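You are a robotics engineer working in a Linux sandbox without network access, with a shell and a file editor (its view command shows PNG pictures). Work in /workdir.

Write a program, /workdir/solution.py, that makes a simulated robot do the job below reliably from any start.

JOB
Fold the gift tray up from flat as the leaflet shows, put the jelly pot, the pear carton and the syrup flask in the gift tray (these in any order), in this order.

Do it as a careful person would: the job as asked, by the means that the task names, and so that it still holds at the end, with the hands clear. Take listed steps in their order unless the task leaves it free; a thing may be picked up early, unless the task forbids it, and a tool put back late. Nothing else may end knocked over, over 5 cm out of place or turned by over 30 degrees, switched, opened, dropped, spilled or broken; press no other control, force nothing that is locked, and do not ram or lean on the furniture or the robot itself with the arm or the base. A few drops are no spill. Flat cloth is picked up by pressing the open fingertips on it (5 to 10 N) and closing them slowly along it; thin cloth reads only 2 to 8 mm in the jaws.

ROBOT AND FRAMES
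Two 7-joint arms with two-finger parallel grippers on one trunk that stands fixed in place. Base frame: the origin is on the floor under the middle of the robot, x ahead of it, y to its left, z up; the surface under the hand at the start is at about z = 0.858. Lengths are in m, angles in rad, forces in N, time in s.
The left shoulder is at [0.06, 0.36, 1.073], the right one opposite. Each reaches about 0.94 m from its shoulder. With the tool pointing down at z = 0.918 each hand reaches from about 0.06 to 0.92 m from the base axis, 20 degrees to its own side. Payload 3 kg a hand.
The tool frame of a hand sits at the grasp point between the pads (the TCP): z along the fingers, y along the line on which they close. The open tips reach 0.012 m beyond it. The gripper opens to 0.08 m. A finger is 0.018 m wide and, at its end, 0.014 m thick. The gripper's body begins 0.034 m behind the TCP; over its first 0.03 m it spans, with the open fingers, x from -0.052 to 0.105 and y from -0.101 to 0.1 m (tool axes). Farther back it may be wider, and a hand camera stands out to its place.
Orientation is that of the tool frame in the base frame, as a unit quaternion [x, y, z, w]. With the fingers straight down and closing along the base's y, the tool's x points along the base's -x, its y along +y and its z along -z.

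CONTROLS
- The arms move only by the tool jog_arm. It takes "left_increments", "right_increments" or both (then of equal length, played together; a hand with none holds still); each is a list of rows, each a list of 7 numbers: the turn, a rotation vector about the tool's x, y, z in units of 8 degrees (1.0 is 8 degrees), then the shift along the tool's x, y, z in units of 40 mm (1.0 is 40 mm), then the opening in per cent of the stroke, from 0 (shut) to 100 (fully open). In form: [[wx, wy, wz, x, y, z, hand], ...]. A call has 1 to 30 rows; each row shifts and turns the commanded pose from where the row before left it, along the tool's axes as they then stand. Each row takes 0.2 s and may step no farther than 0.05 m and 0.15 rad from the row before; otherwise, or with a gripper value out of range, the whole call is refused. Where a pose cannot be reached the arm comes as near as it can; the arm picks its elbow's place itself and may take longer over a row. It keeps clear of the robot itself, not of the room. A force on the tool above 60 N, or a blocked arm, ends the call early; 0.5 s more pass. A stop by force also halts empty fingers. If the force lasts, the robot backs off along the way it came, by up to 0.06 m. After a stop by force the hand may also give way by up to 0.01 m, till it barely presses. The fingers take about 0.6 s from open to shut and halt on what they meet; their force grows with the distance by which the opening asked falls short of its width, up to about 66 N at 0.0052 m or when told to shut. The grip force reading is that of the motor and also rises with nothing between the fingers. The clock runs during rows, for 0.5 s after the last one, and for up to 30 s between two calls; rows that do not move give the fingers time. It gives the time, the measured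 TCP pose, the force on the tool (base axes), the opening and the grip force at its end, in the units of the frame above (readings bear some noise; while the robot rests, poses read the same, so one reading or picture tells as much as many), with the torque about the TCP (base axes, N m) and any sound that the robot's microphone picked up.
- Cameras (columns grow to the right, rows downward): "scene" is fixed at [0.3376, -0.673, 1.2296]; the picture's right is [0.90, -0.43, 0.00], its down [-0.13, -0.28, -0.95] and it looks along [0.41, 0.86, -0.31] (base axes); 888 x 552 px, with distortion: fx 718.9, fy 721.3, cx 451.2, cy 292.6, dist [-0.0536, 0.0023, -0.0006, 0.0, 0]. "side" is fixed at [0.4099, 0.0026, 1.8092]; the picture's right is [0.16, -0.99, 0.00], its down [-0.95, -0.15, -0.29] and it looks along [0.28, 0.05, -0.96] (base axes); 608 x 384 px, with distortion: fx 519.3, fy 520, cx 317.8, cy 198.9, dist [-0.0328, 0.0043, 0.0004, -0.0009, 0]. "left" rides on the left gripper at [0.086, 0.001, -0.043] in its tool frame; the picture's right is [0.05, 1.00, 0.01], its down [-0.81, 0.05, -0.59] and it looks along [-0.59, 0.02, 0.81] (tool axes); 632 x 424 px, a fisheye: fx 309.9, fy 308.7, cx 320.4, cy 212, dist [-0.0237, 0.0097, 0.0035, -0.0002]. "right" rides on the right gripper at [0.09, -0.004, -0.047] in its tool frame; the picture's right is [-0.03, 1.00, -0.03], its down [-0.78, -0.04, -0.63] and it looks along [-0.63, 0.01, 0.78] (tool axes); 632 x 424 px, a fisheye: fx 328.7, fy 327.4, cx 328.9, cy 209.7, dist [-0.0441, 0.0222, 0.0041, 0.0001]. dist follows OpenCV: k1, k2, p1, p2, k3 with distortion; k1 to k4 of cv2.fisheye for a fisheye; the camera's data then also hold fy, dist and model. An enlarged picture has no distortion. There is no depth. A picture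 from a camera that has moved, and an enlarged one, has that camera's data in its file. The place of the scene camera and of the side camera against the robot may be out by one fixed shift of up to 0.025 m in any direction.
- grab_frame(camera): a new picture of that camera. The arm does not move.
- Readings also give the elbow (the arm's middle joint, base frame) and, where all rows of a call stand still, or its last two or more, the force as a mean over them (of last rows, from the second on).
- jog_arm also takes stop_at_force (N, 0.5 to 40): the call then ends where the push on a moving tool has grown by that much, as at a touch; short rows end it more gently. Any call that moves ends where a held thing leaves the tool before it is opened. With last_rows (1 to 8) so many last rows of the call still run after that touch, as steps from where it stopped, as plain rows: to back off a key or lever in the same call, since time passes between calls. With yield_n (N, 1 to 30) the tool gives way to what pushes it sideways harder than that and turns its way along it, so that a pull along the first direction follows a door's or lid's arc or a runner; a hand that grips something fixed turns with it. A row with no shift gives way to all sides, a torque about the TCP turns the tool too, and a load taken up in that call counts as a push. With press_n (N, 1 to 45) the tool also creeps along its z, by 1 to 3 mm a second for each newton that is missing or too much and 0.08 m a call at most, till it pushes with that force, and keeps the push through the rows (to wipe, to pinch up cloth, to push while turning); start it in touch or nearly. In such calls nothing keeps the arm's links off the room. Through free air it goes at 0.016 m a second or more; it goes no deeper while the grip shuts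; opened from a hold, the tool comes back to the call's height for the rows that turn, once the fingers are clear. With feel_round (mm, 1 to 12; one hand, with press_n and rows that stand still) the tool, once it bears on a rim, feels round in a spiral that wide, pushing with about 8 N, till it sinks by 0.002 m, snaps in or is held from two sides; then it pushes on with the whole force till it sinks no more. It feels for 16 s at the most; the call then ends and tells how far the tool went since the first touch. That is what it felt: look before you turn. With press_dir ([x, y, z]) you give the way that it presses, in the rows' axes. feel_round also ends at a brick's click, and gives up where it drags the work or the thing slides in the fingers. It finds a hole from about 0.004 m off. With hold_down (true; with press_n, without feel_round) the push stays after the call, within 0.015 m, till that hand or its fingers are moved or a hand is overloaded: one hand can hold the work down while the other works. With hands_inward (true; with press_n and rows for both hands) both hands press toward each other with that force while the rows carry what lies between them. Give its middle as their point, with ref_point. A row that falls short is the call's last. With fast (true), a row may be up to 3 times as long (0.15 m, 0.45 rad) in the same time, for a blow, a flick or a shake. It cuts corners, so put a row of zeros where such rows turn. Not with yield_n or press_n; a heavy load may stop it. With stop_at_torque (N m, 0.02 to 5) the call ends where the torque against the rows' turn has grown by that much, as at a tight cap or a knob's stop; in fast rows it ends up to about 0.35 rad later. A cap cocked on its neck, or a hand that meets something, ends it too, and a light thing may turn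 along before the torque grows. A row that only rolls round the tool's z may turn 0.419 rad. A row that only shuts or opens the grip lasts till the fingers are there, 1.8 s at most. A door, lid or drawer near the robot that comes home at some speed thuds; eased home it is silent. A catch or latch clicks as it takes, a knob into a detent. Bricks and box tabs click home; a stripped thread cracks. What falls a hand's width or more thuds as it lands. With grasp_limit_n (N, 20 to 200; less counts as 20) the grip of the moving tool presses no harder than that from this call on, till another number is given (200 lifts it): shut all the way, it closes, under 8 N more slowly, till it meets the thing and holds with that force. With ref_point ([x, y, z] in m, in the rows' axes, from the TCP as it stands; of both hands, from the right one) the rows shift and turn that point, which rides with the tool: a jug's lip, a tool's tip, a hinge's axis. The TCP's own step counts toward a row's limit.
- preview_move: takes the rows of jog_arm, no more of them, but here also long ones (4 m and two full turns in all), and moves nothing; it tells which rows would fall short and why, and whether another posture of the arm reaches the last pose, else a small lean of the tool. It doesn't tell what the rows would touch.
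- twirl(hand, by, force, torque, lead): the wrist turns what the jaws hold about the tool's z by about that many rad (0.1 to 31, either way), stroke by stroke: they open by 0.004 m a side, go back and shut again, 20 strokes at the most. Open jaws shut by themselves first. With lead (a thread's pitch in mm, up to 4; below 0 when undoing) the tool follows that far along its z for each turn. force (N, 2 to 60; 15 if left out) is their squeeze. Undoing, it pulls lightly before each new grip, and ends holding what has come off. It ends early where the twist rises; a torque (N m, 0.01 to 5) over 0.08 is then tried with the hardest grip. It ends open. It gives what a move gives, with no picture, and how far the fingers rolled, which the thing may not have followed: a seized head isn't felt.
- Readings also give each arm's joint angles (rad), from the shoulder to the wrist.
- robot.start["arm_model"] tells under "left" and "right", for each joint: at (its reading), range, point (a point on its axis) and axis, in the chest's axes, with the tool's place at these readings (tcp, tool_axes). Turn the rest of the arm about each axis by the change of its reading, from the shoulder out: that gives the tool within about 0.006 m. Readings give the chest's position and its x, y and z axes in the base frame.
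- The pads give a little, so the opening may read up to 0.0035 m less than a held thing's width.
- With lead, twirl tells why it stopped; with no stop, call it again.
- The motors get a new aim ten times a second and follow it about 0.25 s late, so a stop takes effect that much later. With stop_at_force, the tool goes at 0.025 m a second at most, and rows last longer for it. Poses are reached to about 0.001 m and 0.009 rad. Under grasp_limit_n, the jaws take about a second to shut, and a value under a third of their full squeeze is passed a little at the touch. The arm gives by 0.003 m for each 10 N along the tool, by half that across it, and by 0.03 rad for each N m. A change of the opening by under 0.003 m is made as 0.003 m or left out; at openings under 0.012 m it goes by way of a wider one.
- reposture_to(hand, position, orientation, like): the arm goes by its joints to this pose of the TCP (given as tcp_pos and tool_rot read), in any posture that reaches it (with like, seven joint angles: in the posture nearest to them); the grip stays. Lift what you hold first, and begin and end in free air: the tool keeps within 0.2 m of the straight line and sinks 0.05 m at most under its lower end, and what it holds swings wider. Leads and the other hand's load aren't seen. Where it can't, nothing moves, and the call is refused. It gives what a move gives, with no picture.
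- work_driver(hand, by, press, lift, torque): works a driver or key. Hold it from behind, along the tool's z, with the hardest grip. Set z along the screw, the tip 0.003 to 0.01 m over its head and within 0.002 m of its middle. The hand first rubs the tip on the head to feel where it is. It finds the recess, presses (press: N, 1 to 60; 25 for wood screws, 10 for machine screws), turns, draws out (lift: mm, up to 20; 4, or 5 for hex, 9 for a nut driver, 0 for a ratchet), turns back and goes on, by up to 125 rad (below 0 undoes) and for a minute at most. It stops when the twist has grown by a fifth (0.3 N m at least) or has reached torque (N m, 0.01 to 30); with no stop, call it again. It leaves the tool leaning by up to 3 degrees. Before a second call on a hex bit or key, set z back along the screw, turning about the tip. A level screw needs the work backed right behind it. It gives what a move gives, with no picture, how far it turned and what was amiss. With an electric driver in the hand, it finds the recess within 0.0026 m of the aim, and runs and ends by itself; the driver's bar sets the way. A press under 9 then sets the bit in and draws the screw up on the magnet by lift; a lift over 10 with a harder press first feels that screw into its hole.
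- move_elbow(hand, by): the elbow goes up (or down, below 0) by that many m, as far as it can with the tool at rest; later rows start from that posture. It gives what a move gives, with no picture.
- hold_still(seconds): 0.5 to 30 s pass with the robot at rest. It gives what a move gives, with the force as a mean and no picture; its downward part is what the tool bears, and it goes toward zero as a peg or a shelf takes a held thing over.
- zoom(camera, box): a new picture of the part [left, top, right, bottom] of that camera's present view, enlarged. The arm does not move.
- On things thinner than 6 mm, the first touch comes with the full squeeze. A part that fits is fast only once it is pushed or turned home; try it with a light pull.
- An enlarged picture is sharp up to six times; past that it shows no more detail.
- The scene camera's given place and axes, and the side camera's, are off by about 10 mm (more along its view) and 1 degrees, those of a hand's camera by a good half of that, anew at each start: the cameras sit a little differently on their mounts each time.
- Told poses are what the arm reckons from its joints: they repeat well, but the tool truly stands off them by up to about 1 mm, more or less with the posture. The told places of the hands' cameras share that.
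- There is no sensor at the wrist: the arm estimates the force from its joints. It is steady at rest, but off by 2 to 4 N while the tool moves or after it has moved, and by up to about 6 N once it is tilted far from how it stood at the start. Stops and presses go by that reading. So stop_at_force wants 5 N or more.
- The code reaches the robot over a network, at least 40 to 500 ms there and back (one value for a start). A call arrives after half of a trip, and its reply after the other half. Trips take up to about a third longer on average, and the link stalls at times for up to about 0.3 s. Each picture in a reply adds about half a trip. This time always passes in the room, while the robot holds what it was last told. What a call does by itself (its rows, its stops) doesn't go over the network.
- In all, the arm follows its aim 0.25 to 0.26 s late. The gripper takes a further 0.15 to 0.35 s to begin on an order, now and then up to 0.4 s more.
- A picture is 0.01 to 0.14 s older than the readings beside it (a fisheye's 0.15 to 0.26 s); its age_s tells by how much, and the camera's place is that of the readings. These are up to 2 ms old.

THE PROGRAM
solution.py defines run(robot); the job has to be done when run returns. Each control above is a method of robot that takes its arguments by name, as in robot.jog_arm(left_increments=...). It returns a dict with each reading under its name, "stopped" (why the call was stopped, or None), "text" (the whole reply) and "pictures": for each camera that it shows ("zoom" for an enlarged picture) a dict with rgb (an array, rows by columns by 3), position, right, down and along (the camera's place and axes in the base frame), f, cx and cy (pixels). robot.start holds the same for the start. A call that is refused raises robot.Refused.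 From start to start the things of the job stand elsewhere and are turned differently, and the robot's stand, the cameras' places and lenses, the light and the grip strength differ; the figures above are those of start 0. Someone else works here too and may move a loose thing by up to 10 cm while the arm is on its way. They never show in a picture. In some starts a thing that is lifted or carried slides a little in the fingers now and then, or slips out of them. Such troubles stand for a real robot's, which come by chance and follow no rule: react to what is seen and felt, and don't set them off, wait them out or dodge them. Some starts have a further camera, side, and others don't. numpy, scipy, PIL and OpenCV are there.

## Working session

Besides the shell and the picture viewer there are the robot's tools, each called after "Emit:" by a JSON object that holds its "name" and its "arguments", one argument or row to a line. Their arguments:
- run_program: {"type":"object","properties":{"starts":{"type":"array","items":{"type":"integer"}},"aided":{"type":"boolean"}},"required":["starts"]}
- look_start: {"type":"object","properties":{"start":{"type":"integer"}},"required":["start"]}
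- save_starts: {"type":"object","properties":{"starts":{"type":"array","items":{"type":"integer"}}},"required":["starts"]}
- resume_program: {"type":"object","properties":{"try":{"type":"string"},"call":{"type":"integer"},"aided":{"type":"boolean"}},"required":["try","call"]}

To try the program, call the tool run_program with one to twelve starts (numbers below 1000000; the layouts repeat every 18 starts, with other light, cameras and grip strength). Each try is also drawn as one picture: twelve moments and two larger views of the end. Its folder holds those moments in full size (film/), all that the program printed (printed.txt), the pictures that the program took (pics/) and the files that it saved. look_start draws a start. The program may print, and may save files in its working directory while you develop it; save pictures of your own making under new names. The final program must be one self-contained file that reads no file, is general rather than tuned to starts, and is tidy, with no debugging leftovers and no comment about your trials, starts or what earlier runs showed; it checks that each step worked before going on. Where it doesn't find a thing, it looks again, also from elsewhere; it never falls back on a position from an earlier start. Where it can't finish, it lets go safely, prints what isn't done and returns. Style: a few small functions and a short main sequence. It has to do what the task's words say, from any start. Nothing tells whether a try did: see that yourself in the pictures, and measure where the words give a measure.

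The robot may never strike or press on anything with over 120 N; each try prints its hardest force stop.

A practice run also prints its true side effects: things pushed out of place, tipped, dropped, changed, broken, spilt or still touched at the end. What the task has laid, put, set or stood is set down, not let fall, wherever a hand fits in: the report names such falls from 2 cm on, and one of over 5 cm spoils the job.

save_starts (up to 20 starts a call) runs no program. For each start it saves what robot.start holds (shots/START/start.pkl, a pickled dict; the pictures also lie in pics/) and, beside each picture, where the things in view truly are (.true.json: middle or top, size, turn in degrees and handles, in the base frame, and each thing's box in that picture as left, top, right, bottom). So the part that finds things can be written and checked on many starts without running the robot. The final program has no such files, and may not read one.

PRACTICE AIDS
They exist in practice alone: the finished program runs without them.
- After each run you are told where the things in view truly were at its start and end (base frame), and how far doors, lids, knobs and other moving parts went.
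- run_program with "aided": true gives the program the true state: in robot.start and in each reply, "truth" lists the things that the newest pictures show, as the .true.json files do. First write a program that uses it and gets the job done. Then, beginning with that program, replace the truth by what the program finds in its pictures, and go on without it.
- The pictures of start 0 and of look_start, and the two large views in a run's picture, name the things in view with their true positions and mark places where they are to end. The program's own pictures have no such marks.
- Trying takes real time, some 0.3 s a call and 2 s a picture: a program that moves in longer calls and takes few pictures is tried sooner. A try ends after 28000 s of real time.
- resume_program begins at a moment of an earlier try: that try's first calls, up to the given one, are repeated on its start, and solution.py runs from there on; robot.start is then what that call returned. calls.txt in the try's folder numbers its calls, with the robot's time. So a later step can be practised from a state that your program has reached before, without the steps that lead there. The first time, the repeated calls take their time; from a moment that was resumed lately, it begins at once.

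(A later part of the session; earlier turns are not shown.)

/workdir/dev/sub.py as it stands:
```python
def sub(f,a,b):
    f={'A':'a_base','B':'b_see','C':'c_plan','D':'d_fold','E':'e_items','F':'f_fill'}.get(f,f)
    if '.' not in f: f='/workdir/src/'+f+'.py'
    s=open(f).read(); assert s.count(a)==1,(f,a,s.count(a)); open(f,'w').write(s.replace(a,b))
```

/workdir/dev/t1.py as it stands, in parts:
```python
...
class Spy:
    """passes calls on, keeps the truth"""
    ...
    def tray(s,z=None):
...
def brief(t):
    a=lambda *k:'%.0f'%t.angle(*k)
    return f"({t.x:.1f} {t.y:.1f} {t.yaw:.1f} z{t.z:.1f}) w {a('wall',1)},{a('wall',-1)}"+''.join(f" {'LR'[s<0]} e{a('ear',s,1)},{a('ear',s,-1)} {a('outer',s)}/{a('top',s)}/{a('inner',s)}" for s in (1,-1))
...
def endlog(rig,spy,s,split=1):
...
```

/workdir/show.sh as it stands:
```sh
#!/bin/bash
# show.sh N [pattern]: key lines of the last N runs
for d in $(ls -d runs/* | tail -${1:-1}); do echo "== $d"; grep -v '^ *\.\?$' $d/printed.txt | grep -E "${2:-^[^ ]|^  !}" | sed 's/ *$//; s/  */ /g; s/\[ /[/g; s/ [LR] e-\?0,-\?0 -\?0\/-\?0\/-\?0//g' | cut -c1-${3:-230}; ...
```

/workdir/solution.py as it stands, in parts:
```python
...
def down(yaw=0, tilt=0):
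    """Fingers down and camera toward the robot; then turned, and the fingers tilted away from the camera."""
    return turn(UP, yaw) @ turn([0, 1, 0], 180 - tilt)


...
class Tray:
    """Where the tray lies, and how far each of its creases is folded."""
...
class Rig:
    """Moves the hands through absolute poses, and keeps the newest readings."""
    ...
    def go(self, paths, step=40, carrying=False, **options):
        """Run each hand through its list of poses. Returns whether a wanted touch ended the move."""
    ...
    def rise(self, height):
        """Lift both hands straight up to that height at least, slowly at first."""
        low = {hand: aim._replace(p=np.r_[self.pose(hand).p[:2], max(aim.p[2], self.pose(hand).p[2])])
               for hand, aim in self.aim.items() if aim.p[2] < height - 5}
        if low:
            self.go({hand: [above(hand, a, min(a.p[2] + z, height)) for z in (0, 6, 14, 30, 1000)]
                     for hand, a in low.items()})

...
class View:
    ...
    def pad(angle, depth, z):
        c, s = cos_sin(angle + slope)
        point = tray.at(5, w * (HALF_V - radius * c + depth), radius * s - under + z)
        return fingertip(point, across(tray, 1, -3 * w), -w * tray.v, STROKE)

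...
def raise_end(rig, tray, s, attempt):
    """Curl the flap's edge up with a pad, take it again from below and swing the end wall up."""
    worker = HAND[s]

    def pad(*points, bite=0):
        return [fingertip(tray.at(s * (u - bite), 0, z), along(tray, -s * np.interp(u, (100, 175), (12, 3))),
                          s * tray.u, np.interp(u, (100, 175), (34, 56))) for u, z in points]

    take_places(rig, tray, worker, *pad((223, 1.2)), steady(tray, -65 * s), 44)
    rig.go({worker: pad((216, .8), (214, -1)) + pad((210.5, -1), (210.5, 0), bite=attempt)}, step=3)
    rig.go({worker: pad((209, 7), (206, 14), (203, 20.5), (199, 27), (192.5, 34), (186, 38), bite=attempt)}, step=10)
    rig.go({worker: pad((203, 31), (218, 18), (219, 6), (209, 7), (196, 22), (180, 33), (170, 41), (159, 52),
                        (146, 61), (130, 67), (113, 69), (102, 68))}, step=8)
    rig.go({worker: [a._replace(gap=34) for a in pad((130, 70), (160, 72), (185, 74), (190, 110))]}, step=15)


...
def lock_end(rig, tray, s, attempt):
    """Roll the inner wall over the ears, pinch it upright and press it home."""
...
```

```bash
cd /workdir && ./show.sh 1 '.' 200 | sed 's/ e[0-9.]*,[0-9.]* / /; s/ tilt.*//'
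```

```text
== runs/100_start9
E3 168..224 z23.5 F-1,-1,0 g56.0/0 0.0/-0.0/0.0 H[0.5 1. ]
E4 167..223 z2.7 F-1,-1,1 g55.9/0 0.0/-0.0/0.0 H[0.3 9.4]
E5 167..223 z2.7 F-0,-0,1 g56.0/0 0.0/-0.0/0.0 H[0.3 19.5]
E6 167..223 z2.8 F-0,-0,1 g56.0/0 0.0/-0.0/0.0 H[2.3 26.8]
E7 168..224 z2.9 F-0,-0,0 g56.0/0 0.0/-0.0/0.0 H[0.3 32.5]
E8 168..224 z2.9 F-0,-0,0 g56.0/0 0.0/-0.0/0.0 H[-0.5 38.8]
E9 168..224 z2.9 F-0,-0,0 g56.0/0 0.0/-0.0/0.0 H[-0.6 41.7]
E10 168..224 z2.9 F-0,-0,0 g56.0/0 0.0/-0.0/0.0 H[-0.6 45.7]
E11 161..217 z2.5 F0,0,1 g56.0/1 0.0/-0.0/0.0 H[-0.1 45.7]
E12 159..216 z2.5 F3,-2,4 g56.4/1 0.0/-0.0/0.0 H[-0.3 45.6]
E13 157..214 z2.3 F7,-3,4 g56.9/3 0.0/-0.0/0.0 H[-0.6 45.3]
E14 157..214 z2.3 F6,-2,3 g56.8/3 0.0/-0.0/0.0 H[-0.5 45.6]
E15 157..214 z7.0 F7,-1,-1 g57.2/4 2.2/0.5/0.2 H[-0.6 44.9]
E16 155..213 z13.8 F12,-3,0 g58.0/6 1.9/4.9/4.8 H[-0.9 45. ]
E17 153..211 z21.7 F13,-2,1 g58.1/7 -0.0/11.5/11.8 H[-1. 45.]
E18 149..207 z28.9 F14,-3,4 g58.1/7 -0.0/14.8/18.2 H[-1.4 44.9]
E19 141..199 z38.8 F10,-3,7 g57.6/5 -0.0/11.3/38.6 H[-0.9 44.9]
E20 134..191 z43.5 F8,-3,9 g57.2/4 -0.1/8.0/53.3 H[-0.5 45.3]
E21 149..205 z33.1 F-1,-2,-0 g56.0/0 -0.0/0.7/23.7 H[-0.4 45.6]
E22 164..220 z19.9 F-2,-3,0 g56.0/0 -0.0/0.7/23.7 H[-0.5 46. ]
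E23 165..221 z7.5 F-2,-2,1 g56.0/0 -0.0/0.7/23.7 H[-0.1 46.1]
E24 155..211 z8.5 F-0,-2,0 g56.0/0 -0.0/0.7/23.7 H[-0.2 45.8]
E25 142..199 z24.2 F3,-2,1 g56.6/2 -0.0/7.1/42.9 H[-0.2 45.4]
E26 126..183 z35.5 F1,-2,-1 g56.4/1 3.5/12.0/57.3 H[-0.5 45.2]
E27 118..172 z43.0 F0,-2,0 g53.7/1 10.2/12.6/62.3 H[-0.6 45.6]
E28 111..162 z54.6 F2,-1,-0 g51.1/1 22.3/12.6/62.6 H[-0.6 45.3]
E29 102..149 z64.4 F2,-1,-0 g47.5/1 34.3/12.9/65.0 H[-0.5 45.3]
E30 91..134 z71.2 F3,1,-0 g42.8/0 48.7/11.7/67.1 H[-0.8 44.9]
E31 79..117 z73.5 F3,-1,2 g38.0/0 62.5/11.6/68.2 H[-0. 45.4]
E32 71..107 z72.6 F2,-0,2 g35.1/1 71.8/11.2/69.1 H[-0.1 45.5]
E33 95..130 z74.0 F-0,-0,1 g35.1/1 54.4/8.9/63.1 H[-0.8 45.3]
E34 118..154 z74.6 F1,-1,0 g35.1/1 45.5/2.9/42.8 H[-0.3 45.3]
E35 141..176 z75.8 F-2,-2,-1 g35.0/0 32.9/1.4/37.4 H[-0.5 45.3]
E36 146..181 z111.2 F-2,-2,-2 g35.0/0 32.4/1.4/37.4 H[-0.8 45.5]
```

```bash
cd /workdir && cat > dev/t6.py <<'E'
def run(robot):
    spy=Spy(robot); rig=Rig(spy); spy.grab_frame(camera='left'); spy.grab_frame(camera='right'); t=Tray(501.9,310.2,-11.4,861.7)
    try:
        endlog(rig,spy,-1,0); go=rig.go
        def g2(paths,*a,**k):
            p=paths.get('right',[])
            if len(p)==12:
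                for q in (p[:8],p[8:10],p[10:]): go({'right':q},*a,**k)
            else: return go(paths,*a,**k)
        rig.go=g2; raise_end(rig,t,-1,0)
    except Trouble as e: print('TROUBLE',e)
    finally: print(' '*3000+'.')
E
cat src/*.py dev/t1.py dev/t6.py > solution.py
```

```text
(no output)
```

Emit:
{"name": "resume_program", "arguments": {
  "try": "099_start9",
  "call": 198,
  "aided": true
}}

```text
start 9: the program ran to its end; ended at 382 s after 17 calls; force stops 0; side effects: gift tray is still touched; picture: runs/101_start9/film.png
truly, at the start (base frame, m): gift tray middle [0.541, 0.284, 0.863], turned -134.0 degrees; jelly pot middle [0.532, -0.036, 0.903], turned -59.0 degrees; gift tray inside top [0.544, 0.281, 0.865], turned -134.0 degrees; pear carton middle [0.611, -0.022, 0.915], turned 34.0 degrees; syrup flask middle [0.713, 0.005, 0.942], turned 120.0 degrees; gift tray front wall middle [0.475, 0.346, 0.863], turned to 0.0 degrees (shut 90.0, open 0.0); gift tray right front ear middle [0.38, 0.245, 0.863], turned to 0.0 degrees (shut 90.0, open 0.0); gift tray right outer wall middle [0.446, 0.184, 0.863], turned to 0.0 degrees (shut 90.0, open 0.0); gift tray right wall top middle [0.427, 0.165, 0.863], turned to 0.0 degrees (shut 90.0, open 0.0); gift tray right inner wall middle [0.408, 0.145, 0.863], turned to 0.0 degrees (shut 90.0, open 0.0); gift tray back wall middle [0.606, 0.221, 0.863], turned to 0.0 degrees (shut 90.0, open 0.0); gift tray right back ear middle [0.509, 0.121, 0.863], turned to 0.0 degrees (shut 90.0, open 0.0); gift tray left front ear middle [0.573, 0.446, 0.863], turned to 0.0 degrees (shut 90.0, open 0.0); hazelnut cup middle [0.548, -0.21, 0.899], turned -136.0 degrees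; gift tray left outer wall middle [0.636, 0.383, 0.863], turned to 0.0 degrees (shut 90.0, open 0.0); gift tray left wall top middle [0.655, 0.403, 0.863], turned to 0.0 degrees (shut 90.0, open 0.0)
truly, at the end (base frame, m): gift tray middle [0.503, 0.311, 0.863], turned -101.0 degrees; jelly pot middle [0.532, -0.036, 0.903], turned -59.0 degrees; gift tray inside top [0.507, 0.31, 0.865], turned -101.0 degrees; pear carton middle [0.611, -0.022, 0.915], turned 34.0 degrees; syrup flask middle [0.713, 0.005, 0.942], turned 120.0 degrees; gift tray left front ear middle [0.487, 0.426, 0.887], turned to 89.5 degrees (shut 90.0, open 0.0); gift tray front wall middle [0.437, 0.324, 0.887], turned to 87.8 degrees (shut 90.0, open 0.0); gift tray left inner wall middle [0.524, 0.415, 0.888], turned to 89.4 degrees (shut 90.0, open 0.0); gift tray right inner wall middle [0.467, 0.132, 0.892], turned to 40.6 degrees (shut 90.0, open 0.0); gift tray left outer wall middle [0.525, 0.422, 0.887], turned to 89.4 degrees (shut 90.0, open 0.0); gift tray left wall top middle [0.524, 0.419, 0.911], turned to 89.8 degrees (shut 90.0, open 0.0); gift tray right wall top middle [0.47, 0.15, 0.873], turned to 0.7 degrees (shut 90.0, open 0.0); gift tray right back ear middle [0.518, 0.19, 0.887], turned to 78.7 degrees (shut 90.0, open 0.0); gift tray right front ear middle [0.442, 0.206, 0.887], turned to 80.5 degrees (shut 90.0, open 0.0); gift tray right outer wall middle [0.475, 0.176, 0.868], turned to 10.5 degrees (shut 90.0, open 0.0); gift tray left back ear middle [0.562, 0.411, 0.887], turned to 89.5 degrees (shut 90.0, open 0.0)
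truly, parts that move: gift tray front wall turns from 90 (shut) to 0 (open) degrees: 0 at the start, 0 to 88 on the way, 87.8 at the end; gift tray right front ear turns from 90 (shut) to 0 (open) degrees: 0 at the start, 0 to 81.1 on the way, 80.5 at the end; gift tray right outer wall turns from 90 (shut) to 0 (open) degrees: 0 at the start, 0 to 30.8 on the way, 10.5 at the end; gift tray right wall top turns from 90 (shut) to 0 (open) degrees: 0 at the start, 0 to 13.7 on the way, 0.7 at the end; gift tray right inner wall turns from 90 (shut) to 0 (open) degrees: 0 at the start, 0 to 83.5 on the way, 40.6 at the end; gift tray back wall turns from 90 (shut) to 0 (open) degrees: 0 at the start, 0 to 87.3 on the way, 87.3 at the end; gift tray right back ear turns from 90 (shut) to 0 (open) degrees: 0 at the start, 0 to 79.8 on the way, 78.7 at the end; gift tray left front ear turns from 90 (shut) to 0 (open) degrees: 0 at the start, 0 to 89.5 on the way, 89.5 at the end
                                                                                                                                                                                                                                                                                                                                                                                                                                                                                                                                                                                                                                                                                                                                                                                                                                                                                                                                                                                                                                                                                                                                                                                                                                                                                                                                                                                                                                                                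                                                                                                                                                                                                                                                                                                                                                                                                                                                                                                                                                                                                                                                                                                                                                                                                                                                                                                                                                                                                                                                                                                                                  .
```

```bash
cd /workdir && ./show.sh 1 '.' 200 | sed 's/ e[0-9.]*,[0-9.]* / /; s/ tilt.*//' | tail -6
```

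```text
E12 158..215 z2.2 F6,-0,2 g56.8/2 0.0/-0.0/0.0 H[0.4 45.9]
E13 134..191 z43.9 F7,-0,8 g57.2/4 -0.0/9.7/51.9 H[0.4 45.5]
E14 111..163 z54.7 F3,0,-1 g51.7/2 16.6/13.0/69.2 H[0.6 46.1]
E15 91..135 z70.6 F3,-3,-0 g43.6/1 30.8/13.7/83.5 H[0.3 46.1]
E16 72..106 z71.5 F0,-3,1 g34.5/0 10.5/0.7/40.6 H[0.8 46.6]
E17 148..183 z111.3 F-1,-0,-1 g34.5/0 10.5/0.7/40.6 H[0.5 46.3]
```

```bash
cd /workdir && python3 - <<'E'
exec(open('/workdir/dev/sub.py').read())
sub('D','''    """Curl the flap's edge up with a pad, take it again from below and swing the end wall up."""
''','''    """Curl the flap's edge up with a pad, take it again from below and swing the end wall up.

    A flap that ducks under the finger is bent enough afterwards to be taken farther down.
    """
''')
sub('D','''    rig.go({worker: pad((203, 31), (218, 18), (219, 6), (209, 7), (196, 22), (180, 33), (170, 41), (159, 52),
                        (146, 61), (130, 67), (113, 69), (102, 68))}, step=8)
''','''    heights = (15, 22, 26, 39, 50, 57, 60, 59) if attempt % 2 else (22, 33, 41, 52, 61, 67, 69, 68)
    swing = zip((196, 180, 170, 159, 146, 130, 113, 102), heights)
    rig.go({worker: pad((203, 31), (218, 18), (219, 6), (209, 7), *swing)}, step=6)
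''')
E
cat > dev/t6.py <<'E'
def run(robot):
    spy=Spy(robot); rig=Rig(spy); spy.grab_frame(camera='left'); spy.grab_frame(camera='right'); t=Tray(503.3,310.1,-11.6,861.7)
    try:
        g0=endlog(rig,spy,-1,0); go=rig.go
        def g2(paths,*a,**k):
            p=paths.get('right',[])
            if len(p)==12:
                for q in (p[:6],p[6:8],p[8:10],p[10:]): go({'right':q},*a,**k)
            else: return (go if len(p)==4 else g0)(paths,*a,**k)
        rig.go=g2; raise_end(rig,t,-1,1); rig.go=g0; rig.rise(t.z+150); lock_end(rig,t,-1,0); print(brief(spy.tray()))
    except Trouble as e: print('TROUBLE',e)
    finally: print(' '*3000+'.')
E
cat src/*.py dev/t1.py dev/t6.py > solution.py
```

```text
(no output)
```

Emit:
{"name": "resume_program", "arguments": {
  "try": "099_start9",
  "call": 214,
  "aided": true
}}

```text
start 9: the program ran to its end; ended at 472 s after 49 calls; force stops 0; side effects: gift tray is still touched; picture: runs/102_start9/film.png
truly, at the start (base frame, m): gift tray middle [0.541, 0.284, 0.863], turned -134.0 degrees; jelly pot middle [0.532, -0.036, 0.903], turned -59.0 degrees; gift tray inside top [0.544, 0.281, 0.865], turned -134.0 degrees; pear carton middle [0.611, -0.022, 0.915], turned 34.0 degrees; syrup flask middle [0.713, 0.005, 0.942], turned 120.0 degrees; gift tray front wall middle [0.475, 0.346, 0.863], turned to 0.0 degrees (shut 90.0, open 0.0); gift tray right front ear middle [0.38, 0.245, 0.863], turned to 0.0 degrees (shut 90.0, open 0.0); gift tray right outer wall middle [0.446, 0.184, 0.863], turned to 0.0 degrees (shut 90.0, open 0.0); gift tray right wall top middle [0.427, 0.165, 0.863], turned to 0.0 degrees (shut 90.0, open 0.0); gift tray right inner wall middle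 [0.408, 0.145, 0.863], turned to 0.0 degrees (shut 90.0, open 0.0); gift tray back wall middle [0.606, 0.221, 0.863], turned to 0.0 degrees (shut 90.0, open 0.0); gift tray right back ear middle [0.509, 0.121, 0.863], turned to 0.0 degrees (shut 90.0, open 0.0); gift tray left front ear middle [0.573, 0.446, 0.863], turned to 0.0 degrees (shut 90.0, open 0.0); hazelnut cup middle [0.548, -0.21, 0.899], turned -136.0 degrees; gift tray left outer wall middle [0.636, 0.383, 0.863], turned to 0.0 degrees (shut 90.0, open 0.0); gift tray left wall top middle [0.655, 0.403, 0.863], turned to 0.0 degrees (shut 90.0, open 0.0)
truly, at the end (base frame, m): gift tray middle [0.505, 0.309, 0.863], turned -102.0 degrees; jelly pot middle [0.532, -0.036, 0.903], turned -59.0 degrees; gift tray inside top [0.509, 0.308, 0.865], turned -102.0 degrees; pear carton middle [0.611, -0.022, 0.915], turned 34.0 degrees; syrup flask middle [0.713, 0.005, 0.942], turned 120.0 degrees; gift tray right outer wall middle [0.482, 0.198, 0.887], turned to 89.4 degrees (shut 90.0, open 0.0); gift tray right inner wall middle [0.484, 0.205, 0.888], turned to 91.9 degrees (shut 90.0, open 0.0); gift tray right wall top middle [0.483, 0.201, 0.911], turned to 87.2 degrees (shut 90.0, open 0.0); gift tray right front ear middle [0.446, 0.209, 0.886], turned to 89.6 degrees (shut 90.0, open 0.0); gift tray right back ear middle [0.52, 0.193, 0.886], turned to 89.6 degrees (shut 90.0, open 0.0); gift tray left front ear middle [0.491, 0.424, 0.886], turned to 89.6 degrees (shut 90.0, open 0.0); gift tray front wall middle [0.44, 0.322, 0.887], turned to 89.4 degrees (shut 90.0, open 0.0); gift tray left inner wall middle [0.527, 0.413, 0.888], turned to 89.4 degrees (shut 90.0, open 0.0); gift tray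 left outer wall middle [0.529, 0.42, 0.887], turned to 89.4 degrees (shut 90.0, open 0.0); gift tray left wall top middle [0.528, 0.417, 0.911], turned to 89.8 degrees (shut 90.0, open 0.0); gift tray left back ear middle [0.565, 0.409, 0.886], turned to 89.6 degrees (shut 90.0, open 0.0)
truly, parts that move: gift tray front wall turns from 90 (shut) to 0 (open) degrees: 0 at the start, 0 to 89.4 on the way, 89.4 at the end; gift tray right front ear turns from 90 (shut) to 0 (open) degrees: 0 at the start, 0 to 90.7 on the way, 89.6 at the end; gift tray right outer wall turns from 90 (shut) to 0 (open) degrees: 0 at the start, -0.1 to 90.7 on the way, 89.4 at the end; gift tray right wall top turns from 90 (shut) to 0 (open) degrees: 0 at the start, -0.5 to 88.6 on the way, 87.2 at the end; gift tray right inner wall turns from 90 (shut) to 0 (open) degrees: 0 at the start, 0 to 138.5 on the way, 91.9 at the end; gift tray back wall turns from 90 (shut) to 0 (open) degrees: 0 at the start, 0 to 87.4 on the way, 87.4 at the end; gift tray right back ear turns from 90 (shut) to 0 (open) degrees: 0 at the start, 0 to 90.6 on the way, 89.6 at the end; gift tray left front ear turns from 90 (shut) to 0 (open) degrees: 0 at the start, 0 to 89.6 on the way, 89.6 at the end
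                                                                                                                                                                                                                                                                                                                                                                                                                                                                                                                                                                                                                                                                                                                                                                                                                                                                                                                                                                                                                                                                                                                                                                                                                                                                                                                                                                                                                                                                                                                                                                                                                                                                                                                                                                                                                                                                                                                                                                                                                                                                                                                                                                                                                                                                                                                                                                                                                                                                                                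                                                                                                  .
```

```bash
cd /workdir && ./show.sh 1 '.' 200 | sed 's/ e[0-9.]*,[0-9.]* / /; s/ tilt.*//' | tail -12; sed -n 163,177p runs/099_start9/calls.txt | tr '\n' ';'
```

```text
== runs/102_start9
E11 155..211 z2.7 F-0,-0,1 g56.0/0 1.3/-0.5/38.7 H[1.2 44.7]
E13 126..181 z23.2 F-1,-1,-0 g55.9/0 14.8/1.6/42.8 H[1.2 44.5]
E14 111..161 z41.3 F2,-1,-0 g50.7/1 32.0/5.4/53.7 H[0.7 44.5]
E15 90..133 z62.2 F2,-2,2 g42.8/1 66.0/6.3/56.7 H[0.7 44.2]
E16 71..108 z65.0 F7,-3,6 g36.4/4 90.6/10.2/47.8 H[0.7 44. ]
E17 147..181 z111.1 F1,-2,0 g33.4/0 43.1/1.5/40.2 H[0.8 44.1]
 ! 35 heard: click, click 13.9 34.8
(505.0 309.2 -12.0 z861.5) w 87,89 L 89/90/89 R e90,90 89/87/92
163 293.9 s grab_frame;164 300.5 s jog_arm;165 302.6 s jog_arm;166 303.9 s jog_arm;167 305.0 s jog_arm;168 306.1 s jog_arm;169 307.2 s jog_arm;170 308.3 s jog_arm;171 309.2 s jog_arm;172 310.2 s jog_arm;173 311.1 s jog_arm;174 312.0 s jog_arm;175 319.0 s jog_arm;176 320.5 s jog_arm;177 322.6 s jog_arm;
```

```bash
cd /workdir && wc -l src/*.py dev/*.py && cat src/a_base.py
```

```text
   226 src/a_base.py
   167 src/b_see.py
   123 src/c_plan.py
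   236 src/d_fold.py
    82 src/e_items.py
   221 src/f_fill.py
    17 src/g_main.py
    27 dev/e1.py
    23 dev/e10.py
    31 dev/e11.py
    33 dev/e12.py
    18 dev/e13.py
    26 dev/e14.py
    29 dev/e15.py
    17 dev/e16.py
    29 dev/e2.py
    21 dev/e3.py
    25 dev/e4.py
    21 dev/e5.py
    25 dev/e6.py
    33 dev/e7.py
    31 dev/e8.py
    20 dev/e9.py
    57 dev/f1.py
   105 dev/f2.py
    26 dev/ik.py
    91 dev/lib.py
    10 dev/m.py
     4 dev/sub.py
    60 dev/t1.py
    47 dev/t2.py
    10 dev/t3.py
    33 dev/t4.py
    54 dev/t5.py
    12 dev/t6.py
    10 dev/tab.py
    26 dev/topv.py
    18 dev/v1.py
     8 dev/v2.py
    13 dev/v3.py
    15 dev/v4.py
     9 dev/v5.py
    36 dev/vv.py
  2125 total
"""Fold the gift tray up from its flat blank, then stand the pot, the carton and the flask in it.

Lengths are in mm and angles in degrees. The tray's own axes are u (along it, to the robot's
left), v (across it, away from the robot) and z (up from the table). An end is named by the
sign s of its u, a long wall by the sign w of its v.
"""
from collections import namedtuple
from contextlib import suppress
from dataclasses import dataclass, field, replace
from functools import cache
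from itertools import product

import cv2
import numpy as np
from scipy import ndimage, optimize
from scipy.spatial import distance
from scipy.spatial.transform import Rotation

UP = np.array([0., 0., 1.])
HAND = {1: "left", -1: "right"}
SHOULDER = {"left": np.array([60, 360, 1073]), "right": np.array([60, -360, 1073])}
TABLE = 860                                 # rough height of the table, until it has been felt
TIP, FINGER, STROKE = 12, 14, 80            # fingertip beyond the TCP, its thickness, full opening
CARD, WALL = 3, 48.5                        # thickness of the card, height of a long wall
HALF_U, HALF_V, EAR_U = 113.2, 66.5, 110    # creases of the end walls, long walls and ears

Pose = namedtuple("Pose", "p R gap")


class Trouble(Exception):
    """A step did not go as planned."""


class OutOfReach(Trouble):
    """An arm fell short of a pose."""


# ---------------------------------------------------------------- geometry

def unit(v):
    return np.asarray(v, float) / np.linalg.norm(v)


def cos_sin(angle):
    return np.cos(np.radians(angle)), np.sin(np.radians(angle))


def turn(axis, angle):
    return Rotation.from_rotvec(unit(axis) * np.radians(angle)).as_matrix()


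def tool(z, x):
    """Tool axes with the fingers along z and the camera on the side of x."""
    z = unit(z)
    x = unit(x - z * (z @ x))
    return np.column_stack([x, np.cross(z, x), z])


def fingertip(point, R, side, gap, back=0):
    """The pose that puts a tip edge of the finger on that side on point: its pad's, or its back's."""
    x = -9 * np.sign(R[2, 0]) if abs(R[2, 0]) > .05 else 0
    return Pose(point - R @ [x, np.sign(R[:, 1] @ side) * (gap / 2 + back), TIP], R, gap)


def down(yaw=0, tilt=0):
    """Fingers down and camera toward the robot; then turned, and the fingers tilted away from the camera."""
    return turn(UP, yaw) @ turn([0, 1, 0], 180 - tilt)


def slack(hand, p, R):
    """How much farther than that pose the arm could still stretch."""
    way = SHOULDER[hand] - p + 207 * R[:, 2]
    axial = way @ R[:, 2]
    return 700 - np.hypot(axial, np.sqrt(way @ way - axial ** 2) - 88)


def above(hand, pose, height):
    """The pose at that height, drawn in toward the shoulder as far as the arm needs."""
    p = np.r_[pose.p[:2], height]
    while slack(hand, p, pose.R) < 3:
        p[:2] += unit((SHOULDER[hand] - p)[:2])
    return pose._replace(p=p)


def lowered(pose, by):
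    return pose._replace(p=pose.p - by * UP)


def other(hand):
    return "left" if hand == "right" else "right"


@dataclass
class Tray:
    """Where the tray lies, and how far each of its creases is folded."""
    x: float
    y: float
    yaw: float
    z: float
    folds: dict = field(default_factory=dict)

    @property
    def u(self):
        return np.array([*cos_sin(self.yaw + 90), 0])

    @property
    def v(self):
        return np.array([*cos_sin(self.yaw), 0])

    def at(self, u, v, z):
        return np.array([self.x, self.y, self.z + z]) + u * self.u + v * self.v

    def local(self, points):
        return (points - self.at(0, 0, 0)) @ np.column_stack([self.u, self.v, UP])

    def angle(self, *crease):
        return self.folds.get(crease, 0.)

    def folded(self, folds):
        return replace(self, folds={**self.folds, **folds})


# ---------------------------------------------------------------- moving the arms

class Rig:
    """Moves the hands through absolute poses, and keeps the newest readings."""

    def __init__(self, robot):
        self.robot, self.reply, self.clicks = robot, robot.start, 0
        self.sent = {hand: self.pose(hand) for hand in HAND.values()}
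        self.aim = dict(self.sent)
        self.mounts = {hand: np.zeros(6) for hand in HAND.values()}

    def pose(self, hand):
        return Pose(1000 * np.array(self.reply[hand + "_tcp_pos"]),
                    Rotation.from_quat(self.reply[hand + "_tool_rot"]).as_matrix(),
                    float(np.clip(1000 * self.reply[hand + "_finger_gap"], 0, STROKE)))

    def force(self, hand):
        return np.array(self.reply[hand + "_ft_force"])

    def settle(self, *hands):
        """In free air: count further rows from where the hands are, which takes out their error."""
        for hand in hands:
            self.sent[hand] = self.pose(hand)._replace(gap=self.sent[hand].gap)

    def steps(self, paths, step):
        """Cut the paths into rows, as (number of the waypoint, pose of each hand)."""
        here = {hand: self.sent[hand] for hand in paths}
        for k in range(max(map(len, paths.values()))):
            there = {hand: path[min(k, len(path) - 1)] for hand, path in paths.items()}
            shift = {hand: there[hand].p - here[hand].p for hand in paths}
            spin = {hand: Rotation.from_matrix(here[hand].R.T @ there[hand].R).as_rotvec() for hand in paths}
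            n = 1 + int(max(max(np.linalg.norm(shift[h]) / step, np.linalg.norm(spin[h]) / .14) for h in paths))
            for t in np.arange(1, n + 1) / n:
                yield k, {h: Pose(here[h].p + t * shift[h], here[h].R @ Rotation.from_rotvec(t * spin[h]).as_matrix(),
                                  there[h].gap) for h in paths}
            here = there

    def send(self, steps, options):
        rows = {hand + "_increments": [] for hand in steps[0][1]}
        sent = dict(self.sent)
        for _, poses in steps:
            for hand, pose in poses.items():
                p, R, _ = sent[hand]
                spin = Rotation.from_matrix(R.T @ pose.R).as_rotvec(degrees=True)
                rows[hand + "_increments"].append(np.r_[spin / 8, (pose.p - p) @ R / 40, 100 * pose.gap / STROKE].tolist())
                sent[hand] = pose
        self.reply = self.robot.jog_arm(**rows, **options)
        self.sent = sent
        self.clicks += self.reply["text"].count("click")

    def go(self, paths, step=40, carrying=False, **options):
        """Run each hand through its list of poses. Returns whether a wanted touch ended the move."""
        paths = {**{hand: [aim] for hand, aim in self.aim.items() if np.abs(aim.p - self.sent[hand].p).max() > 2}, **paths}
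        self.aim.update({hand: path[-1] for hand, path in paths.items()})
        todo = list(self.steps(paths, step))
        for _ in range(len(todo) // 30 + 6):
            now, todo = todo[:30], todo[30:]
            self.send(now, options)
            why = self.reply["stopped"]
            if why:
                self.settle(*HAND.values())
            if why and "left the tool" in why and not carrying:
                row = int(why.split("row ")[1].split()[0]) if "row " in why else len(now)
                reached = now[min(row, len(now)) - 1][0]
                paths = {**{hand: [aim] for hand, aim in self.aim.items()},
                         **{hand: path[min(reached, len(path) - 1):] for hand, path in paths.items()}}
                todo = list(self.steps(paths, step))
            elif why or "out of reach" in self.reply["text"]:
                self.aim = dict(self.sent)
                if why and "stop_at_force" in options and "left the tool" not in why:
                    return True
                raise Trouble(why) if why else OutOfReach("a pose is out of reach")
            if not todo:
                return False
        raise Trouble("a move was stopped again and again")

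    def rise(self, height):
        """Lift both hands straight up to that height at least, slowly at first."""
        low = {hand: aim._replace(p=np.r_[self.pose(hand).p[:2], max(aim.p[2], self.pose(hand).p[2])])
               for hand, aim in self.aim.items() if aim.p[2] < height - 5}
        if low:
            self.go({hand: [above(hand, a, min(a.p[2] + z, height)) for z in (0, 6, 14, 30, 1000)]
                     for hand, a in low.items()})

    def hover(self, poses, height, margin=20):
        """Bring the hands over their poses at that height, then down to a margin above them."""
        self.go({hand: [above(hand, a, height), above(hand, a, a.p[2] + margin)] for hand, a in poses.items()})
        self.settle(*poses)

    def spread_elbow(self, hand):
        """An elbow that points outward takes its wrist out of the other hand's way."""
        self.reply = self.robot.move_elbow(hand=hand, by=-.06)
        self.settle(hand)

    def view(self, hand):
        return View(hand, self.robot.grab_frame(camera=hand)["pictures"][hand], self.mounts[hand])

    def look(self, poses):
        """Take a picture from each hand's pose, given as place and axes, or from as near to it as it gets."""
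        self.rise(min(p[2] for p, _ in poses.values()) - 20)
        with suppress(OutOfReach):
            self.go({hand: [self.aim[hand]._replace(p=p), Pose(p, R, STROKE)] for hand, (p, R) in poses.items()})
        self.settle(*poses)
        return [self.view(hand) for hand in poses]
```

```bash
cd /workdir && cat src/f_fill.py src/g_main.py
```

```text
# ---------------------------------------------------------------- filling the tray

SPOTS = [(64, 22), (-64, 22), (0, -22)]     # as (u, v), in the order in which they are filled
HAND_BOXES = [((-30, -101, -300), (30, 101, -34)), ((-52, -45, -300), (105, 45, -30))]
Grip = namedtuple("Grip", "yaw tilt depth play")
Move = namedtuple("Move", "cost gift grip placed final obstacles")


def hull(gift):
    """Points round a gift, ring by ring from its foot to its top."""
    radii, levels = np.transpose(gift.kind.profile or [(1, 0), (1, 1)])
    ring = np.column_stack([*cos_sin(np.arange(0, 360, 15)), np.zeros(24)])
    ring *= gift.length / 2 if gift.kind.profile else [gift.length / 2, gift.width / 2, 0] / abs(ring).max(1, keepdims=True)
    rings = [ring * np.interp(t, levels, radii) + t * gift.height * UP for t in np.linspace(0, 1, 11)]
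    return np.concatenate(rings) @ turn(UP, gift.yaw).T + gift[1:4]


def in_tray(tray, gift):
    return (abs(tray.local(hull(gift))[:, :2]) < [HALF_U, HALF_V + 3]).all()


def span(gift, grip):
    """How wide the gift is between the pads."""
    if gift.kind.profile:
        return gift.length * gift.kind.profile[-1][0]
    return np.abs(cos_sin(grip.yaw - gift.yaw)) @ [gift.width, gift.length]


def around(gift, grip, lift=0):
    """The right hand round the gift's top, a little open."""
    p = np.array([gift.x, gift.y, gift.foot + gift.height + TIP - grip.depth + lift])
    return Pose(p, down(grip.yaw, grip.tilt), min(span(gift, grip) + grip.play, STROKE))


def hand_room(pose, points):
    """How far the hand keeps from those points."""
    local = (points - pose.p) @ pose.R
    fingers = (-12, -pose.gap / 2 - 20, -34), (12, pose.gap / 2 + 20, TIP)
    return min(np.maximum(low - local, local - high).max(1).min() for low, high in [fingers, *HAND_BOXES])


def grip_worth(gift, grip, obstacles):
    """Room and reach to spare, as far as they count; a straight wrist is preferred."""
    pose = around(gift, grip)
    twist = abs(grip.yaw - np.degrees(np.arctan2(*(pose.p - SHOULDER["right"])[1::-1])))
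    reach = slack("right", pose.p + 75 * UP, pose.R)
    return min(hand_room(pose, obstacles), 3 * reach, 140 - twist, 15) - twist / 60


def plan_move(tray, gift, spot, obstacles):
    """The easiest way to take a gift and stand it near a spot in the tray."""
    def room_round(placed):
        return distance.cdist(hull(placed)[:24, :2], obstacles[:, :2]).min()

    obstacles = obstacles[distance.cdist(obstacles, [gift[1:4], tray.at(0, 0, 0)]).min(1) < 260]
    yaws = np.arange(-105, 170, 15) if gift.kind.profile else gift.yaw % 90 + np.arange(-180, 91, 90)
    moves = []
    for tilt, depth in product((0, 12, 25), (24, 17)):
        ease, grip = max((grip_worth(gift, grip, obstacles) - (span(gift, grip) > gift.width + 8), grip)
                         for grip in (Grip(yaw, tilt, depth, 26) for yaw in yaws))
        for du, share, yaw in product((-6, 0, 6), (0, .5, 1), tray.yaw + np.arange(-90, 136, 45 if gift.kind.profile else 90)):
            placed = Gift(gift.kind, *tray.at(spot[0] + du, spot[1] * share, CARD), gift.yaw + yaw - grip.yaw, *gift[5:])
            final = grip._replace(yaw=yaw, play=12)
            eases = ease, grip_worth(placed, final, obstacles), min(room_round(placed), 18) - 3
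            worth = min(eases) + sum(eases) / 5 + depth / 2 - tilt / 5 - abs(du) / 50 + share
            moves.append(Move(np.exp(-worth / 4), gift, grip, placed, final, obstacles))
    return min(moves, key=lambda move: move.cost)


def next_move(tray, table, gifts):
    """The first move of the order that is easiest as a whole."""
    waiting = [gift for gift in gifts.values() if not in_tray(tray, gift)]
    fixed, moves = [edges(tray)[0], table.clutter + 60 * UP, table.clutter + 120 * UP], []
    for gift in waiting:
        move = plan_move(tray, gift, SPOTS[-len(waiting)], np.concatenate(fixed + [hull(g) for g in gifts.values() if g is not gift]))
        later = next_move(tray, table, {**gifts, gift.kind.name: move.placed}).cost if len(waiting) > 1 else 0
        moves.append(move._replace(cost=move.cost + later))
    return min(moves, key=lambda move: move.cost)


def places_near(point, reach, spacing=6):
    ticks = np.arange(-reach, reach + 1, spacing)
    return np.array(list(product(ticks, ticks))) + point[:2]


def nip(rig, pose, width):
    """Close on a soft thing with a few newtons, trying a millimetre narrower each time.

    Jaws that are kept from the opening asked squeeze too hard. But a small change is made as a
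    step of 3 mm, which can end on the thing while the opening asked is still clear of it.
    """
    for gap in np.arange(width + 6, width - 3, -1):
        rig.go({"right": [pose, pose._replace(gap=gap)]}, grasp_limit_n=200)
        rig.go({"right": [pose._replace(gap=rig.pose("right").gap - 1.9)] * 2})
        if rig.reply["right_grasp_force"] > 3:
            return


def holding(rig):
    return rig.pose("right").gap > 12 and rig.reply["right_grasp_force"] > 1


def take(rig, gift, grip):
    """Make sure from close by that the gift is still there, and grip it gently. Returns it as seen."""
    over = above("right", around(gift, grip), gift.foot + gift.height + 75)
    rig.hover({"right": over._replace(gap=STROKE)}, rig.aim["right"].p[2], 0)
    seen, score = find_gift([rig.view("right")], gift.kind, places_near(gift[1:3], 60, 4), (gift.foot, gift.foot), gift[5:])
    if np.hypot(seen.x - gift.x, seen.y - gift.y) > 8:
        raise Trouble("it is no longer where it was")
    pose = around(seen, grip)
    rig.go({"right": [around(seen, grip, grip.depth + 25)]})
    rig.settle("right")
    if rig.go({"right": [pose]}, step=5, stop_at_force=7):
        raise Trouble("the hand met something")
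    if gift.kind.profile:
        rig.go({"right": [pose._replace(gap=0)] * 3}, grasp_limit_n=20)
    else:
        nip(rig, pose, span(seen, grip))
    if not holding(rig) or abs(rig.pose("right").gap - span(gift, grip)) > 7:
        raise Trouble("it is not between the fingers")
    return seen


def way_over(gift, grip, placed, final, obstacles):
    """The way up from the gift and over to its new place, no higher than what lies between calls for."""
    line = np.linspace(gift[1:3], placed[1:3], 30)
    aside = distance.cdist(obstacles[:, :2], line).min(1)
    foot = max(obstacles[aside < gift.length, 2].max(initial=gift.foot) + 30,
               obstacles[aside < 130, 2].max(initial=0) + 20 - gift.height + 2 * grip.tilt)
    halfway = gift._replace(x=line[15, 0], y=line[15, 1]), grip._replace(yaw=(grip.yaw + final.yaw) / 2)
    way = [around(gift, grip, 10), *(around(g, how, foot - g.foot) for g, how in ((gift, grip), halfway, (placed, final)))]
    return [above("right", pose, pose.p[2]) for pose in way]


def carry(rig, way, step=25, **options):
    touched = rig.go({"right": [pose._replace(gap=rig.aim["right"].gap) for pose in way]}, step, carrying=True, **options)
    if not holding(rig):
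        raise Trouble("it has slipped out")
    return touched


def set_down(rig, placed, grip):
    """Lower the gift until it is felt to stand where it should, then open the hand."""
    carry(rig, [around(placed, grip, 72)])
    rig.settle("right")
    touched = carry(rig, [around(placed, grip, -22)], step=5, stop_at_force=6)
    if not touched or rig.pose("right").p[2] > around(placed, grip, 30).p[2]:
        raise Trouble("it does not come to stand")
    rig.go({"right": [rig.aim["right"]._replace(gap=around(placed, grip).gap)] * 3})


def move_gift(rig, tray, gift, grip, placed, final, obstacles):
    """Take a gift to the tray, on which the left camera keeps an eye. If that fails, put it back."""
    rig.go({"left": [Pose(tray.at(330, 0, 240), across(tray, 1), STROKE)]})
    gift = take(rig, gift, grip)
    way = way_over(gift, grip, placed, final, obstacles)
    try:
        carry(rig, way)
        now = read_tray([rig.view("left")], tray)
        if np.hypot(now.x - tray.x, now.y - tray.y) > 14:
            raise Trouble("the tray is no longer where it was")
        set_down(rig, placed, final)
    except Trouble:
        if holding(rig):
            carry(rig, [above("right", rig.pose("right"), way[2].p[2]), way[2], way[1]])
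            set_down(rig, gift, grip)
        raise


def survey(rig, tray, table, known):
    """Look at the tray and the board from three sides each; if need be, again from higher up."""
    def over(hand, point, yaw):
        return above(hand, Pose(point - 30 * turn(UP, yaw)[:, 0], down(yaw), 0), tray.z + height)[:2]

    for height, reach, yaws in (265, 210, (90, 0, -80)), (330, 280, (-50, 30, 100)):
        inner, outer = zip(*[rig.look({"left": over("left", tray.at(30, 0, 0), .75 * yaw - 35),
                                       "right": over("right", table.board, yaw)}) for yaw in yaws])
        seen, gifts = read_tray(inner, tray), {}
        for kind in KINDS:
            size = known[kind.name][5:] if known else None
            tries = [find_gift(outer, kind, places_near(table.board, reach), (tray.z + (0 if known else 9), tray.z + 13), size)]
            if known:
                tries.append(find_gift(inner, kind, places_near(seen.at(0, 0, 0), reach - 90), (tray.z, tray.z + 6), size))
            gift, score = max(tries, key=lambda pair: pair[1])
            if score > .15:
                gifts[kind.name] = gift
        if len(gifts) == len(KINDS) and contrast(inner, seen, 2)[0] > .2:
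            return seen, gifts
    raise Trouble("the tray or one of the gifts is not to be seen")


def push_tray(rig, tray, way):
    """Shove the finished tray toward the right arm with both fingers of the left hand."""
    def fingers(u):
        return Pose(tray.at(u, 0, 22 + TIP), across(tray, 1), STROKE)

    rig.go({"right": [Pose(tray.at(-420, 0, 270), along(tray), STROKE)]})
    rig.hover({"left": fingers(150)}, rig.aim["left"].p[2], 0)
    rig.go({"left": [fingers(124 - way), fingers(145 - way)]}, step=5, stop_at_force=12)
    return Tray(*tray.at(-way, 0, 0)[:2], tray.yaw, tray.z, tray.folds)


def fill_tray(rig, tray, table):
    """Bring over one gift after the other, and look at everything anew after each."""
    if tray.y > 200:
        tray = push_tray(rig, tray, tray.y - 180)
    gifts = {}
    for _ in range(10):
        tray, gifts = survey(rig, tray, table, gifts)
        missing = [name for name, gift in gifts.items() if not in_tray(tray, gift)]
        if not missing:
            return
        move = next_move(tray, table, gifts)
        try:
            move_gift(rig, tray, *move[1:])
        except Trouble as trouble:
            print(f"Moving the {move.gift.kind.name} broke off: {trouble}")
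            let_go(rig)
    raise Trouble("last seen outside it: " + ", ".join(missing))


# ---------------------------------------------------------------- the job

def run(robot):
    rig, undone = Rig(robot), "The tray is neither fully folded nor filled"
    try:
        tray, table = bring_blank(rig)
        tray = fold_tray(rig, tray)
        undone = "The tray is folded, but not filled"
        fill_tray(rig, tray, table)
        print("The tray is folded, and the three gifts stand in it.")
    except (Trouble, robot.Refused) as trouble:
        print(f"{undone}: {trouble}.")
        with suppress(Trouble, robot.Refused):
            let_go(rig)
            rig.rise(TABLE + 250)
```

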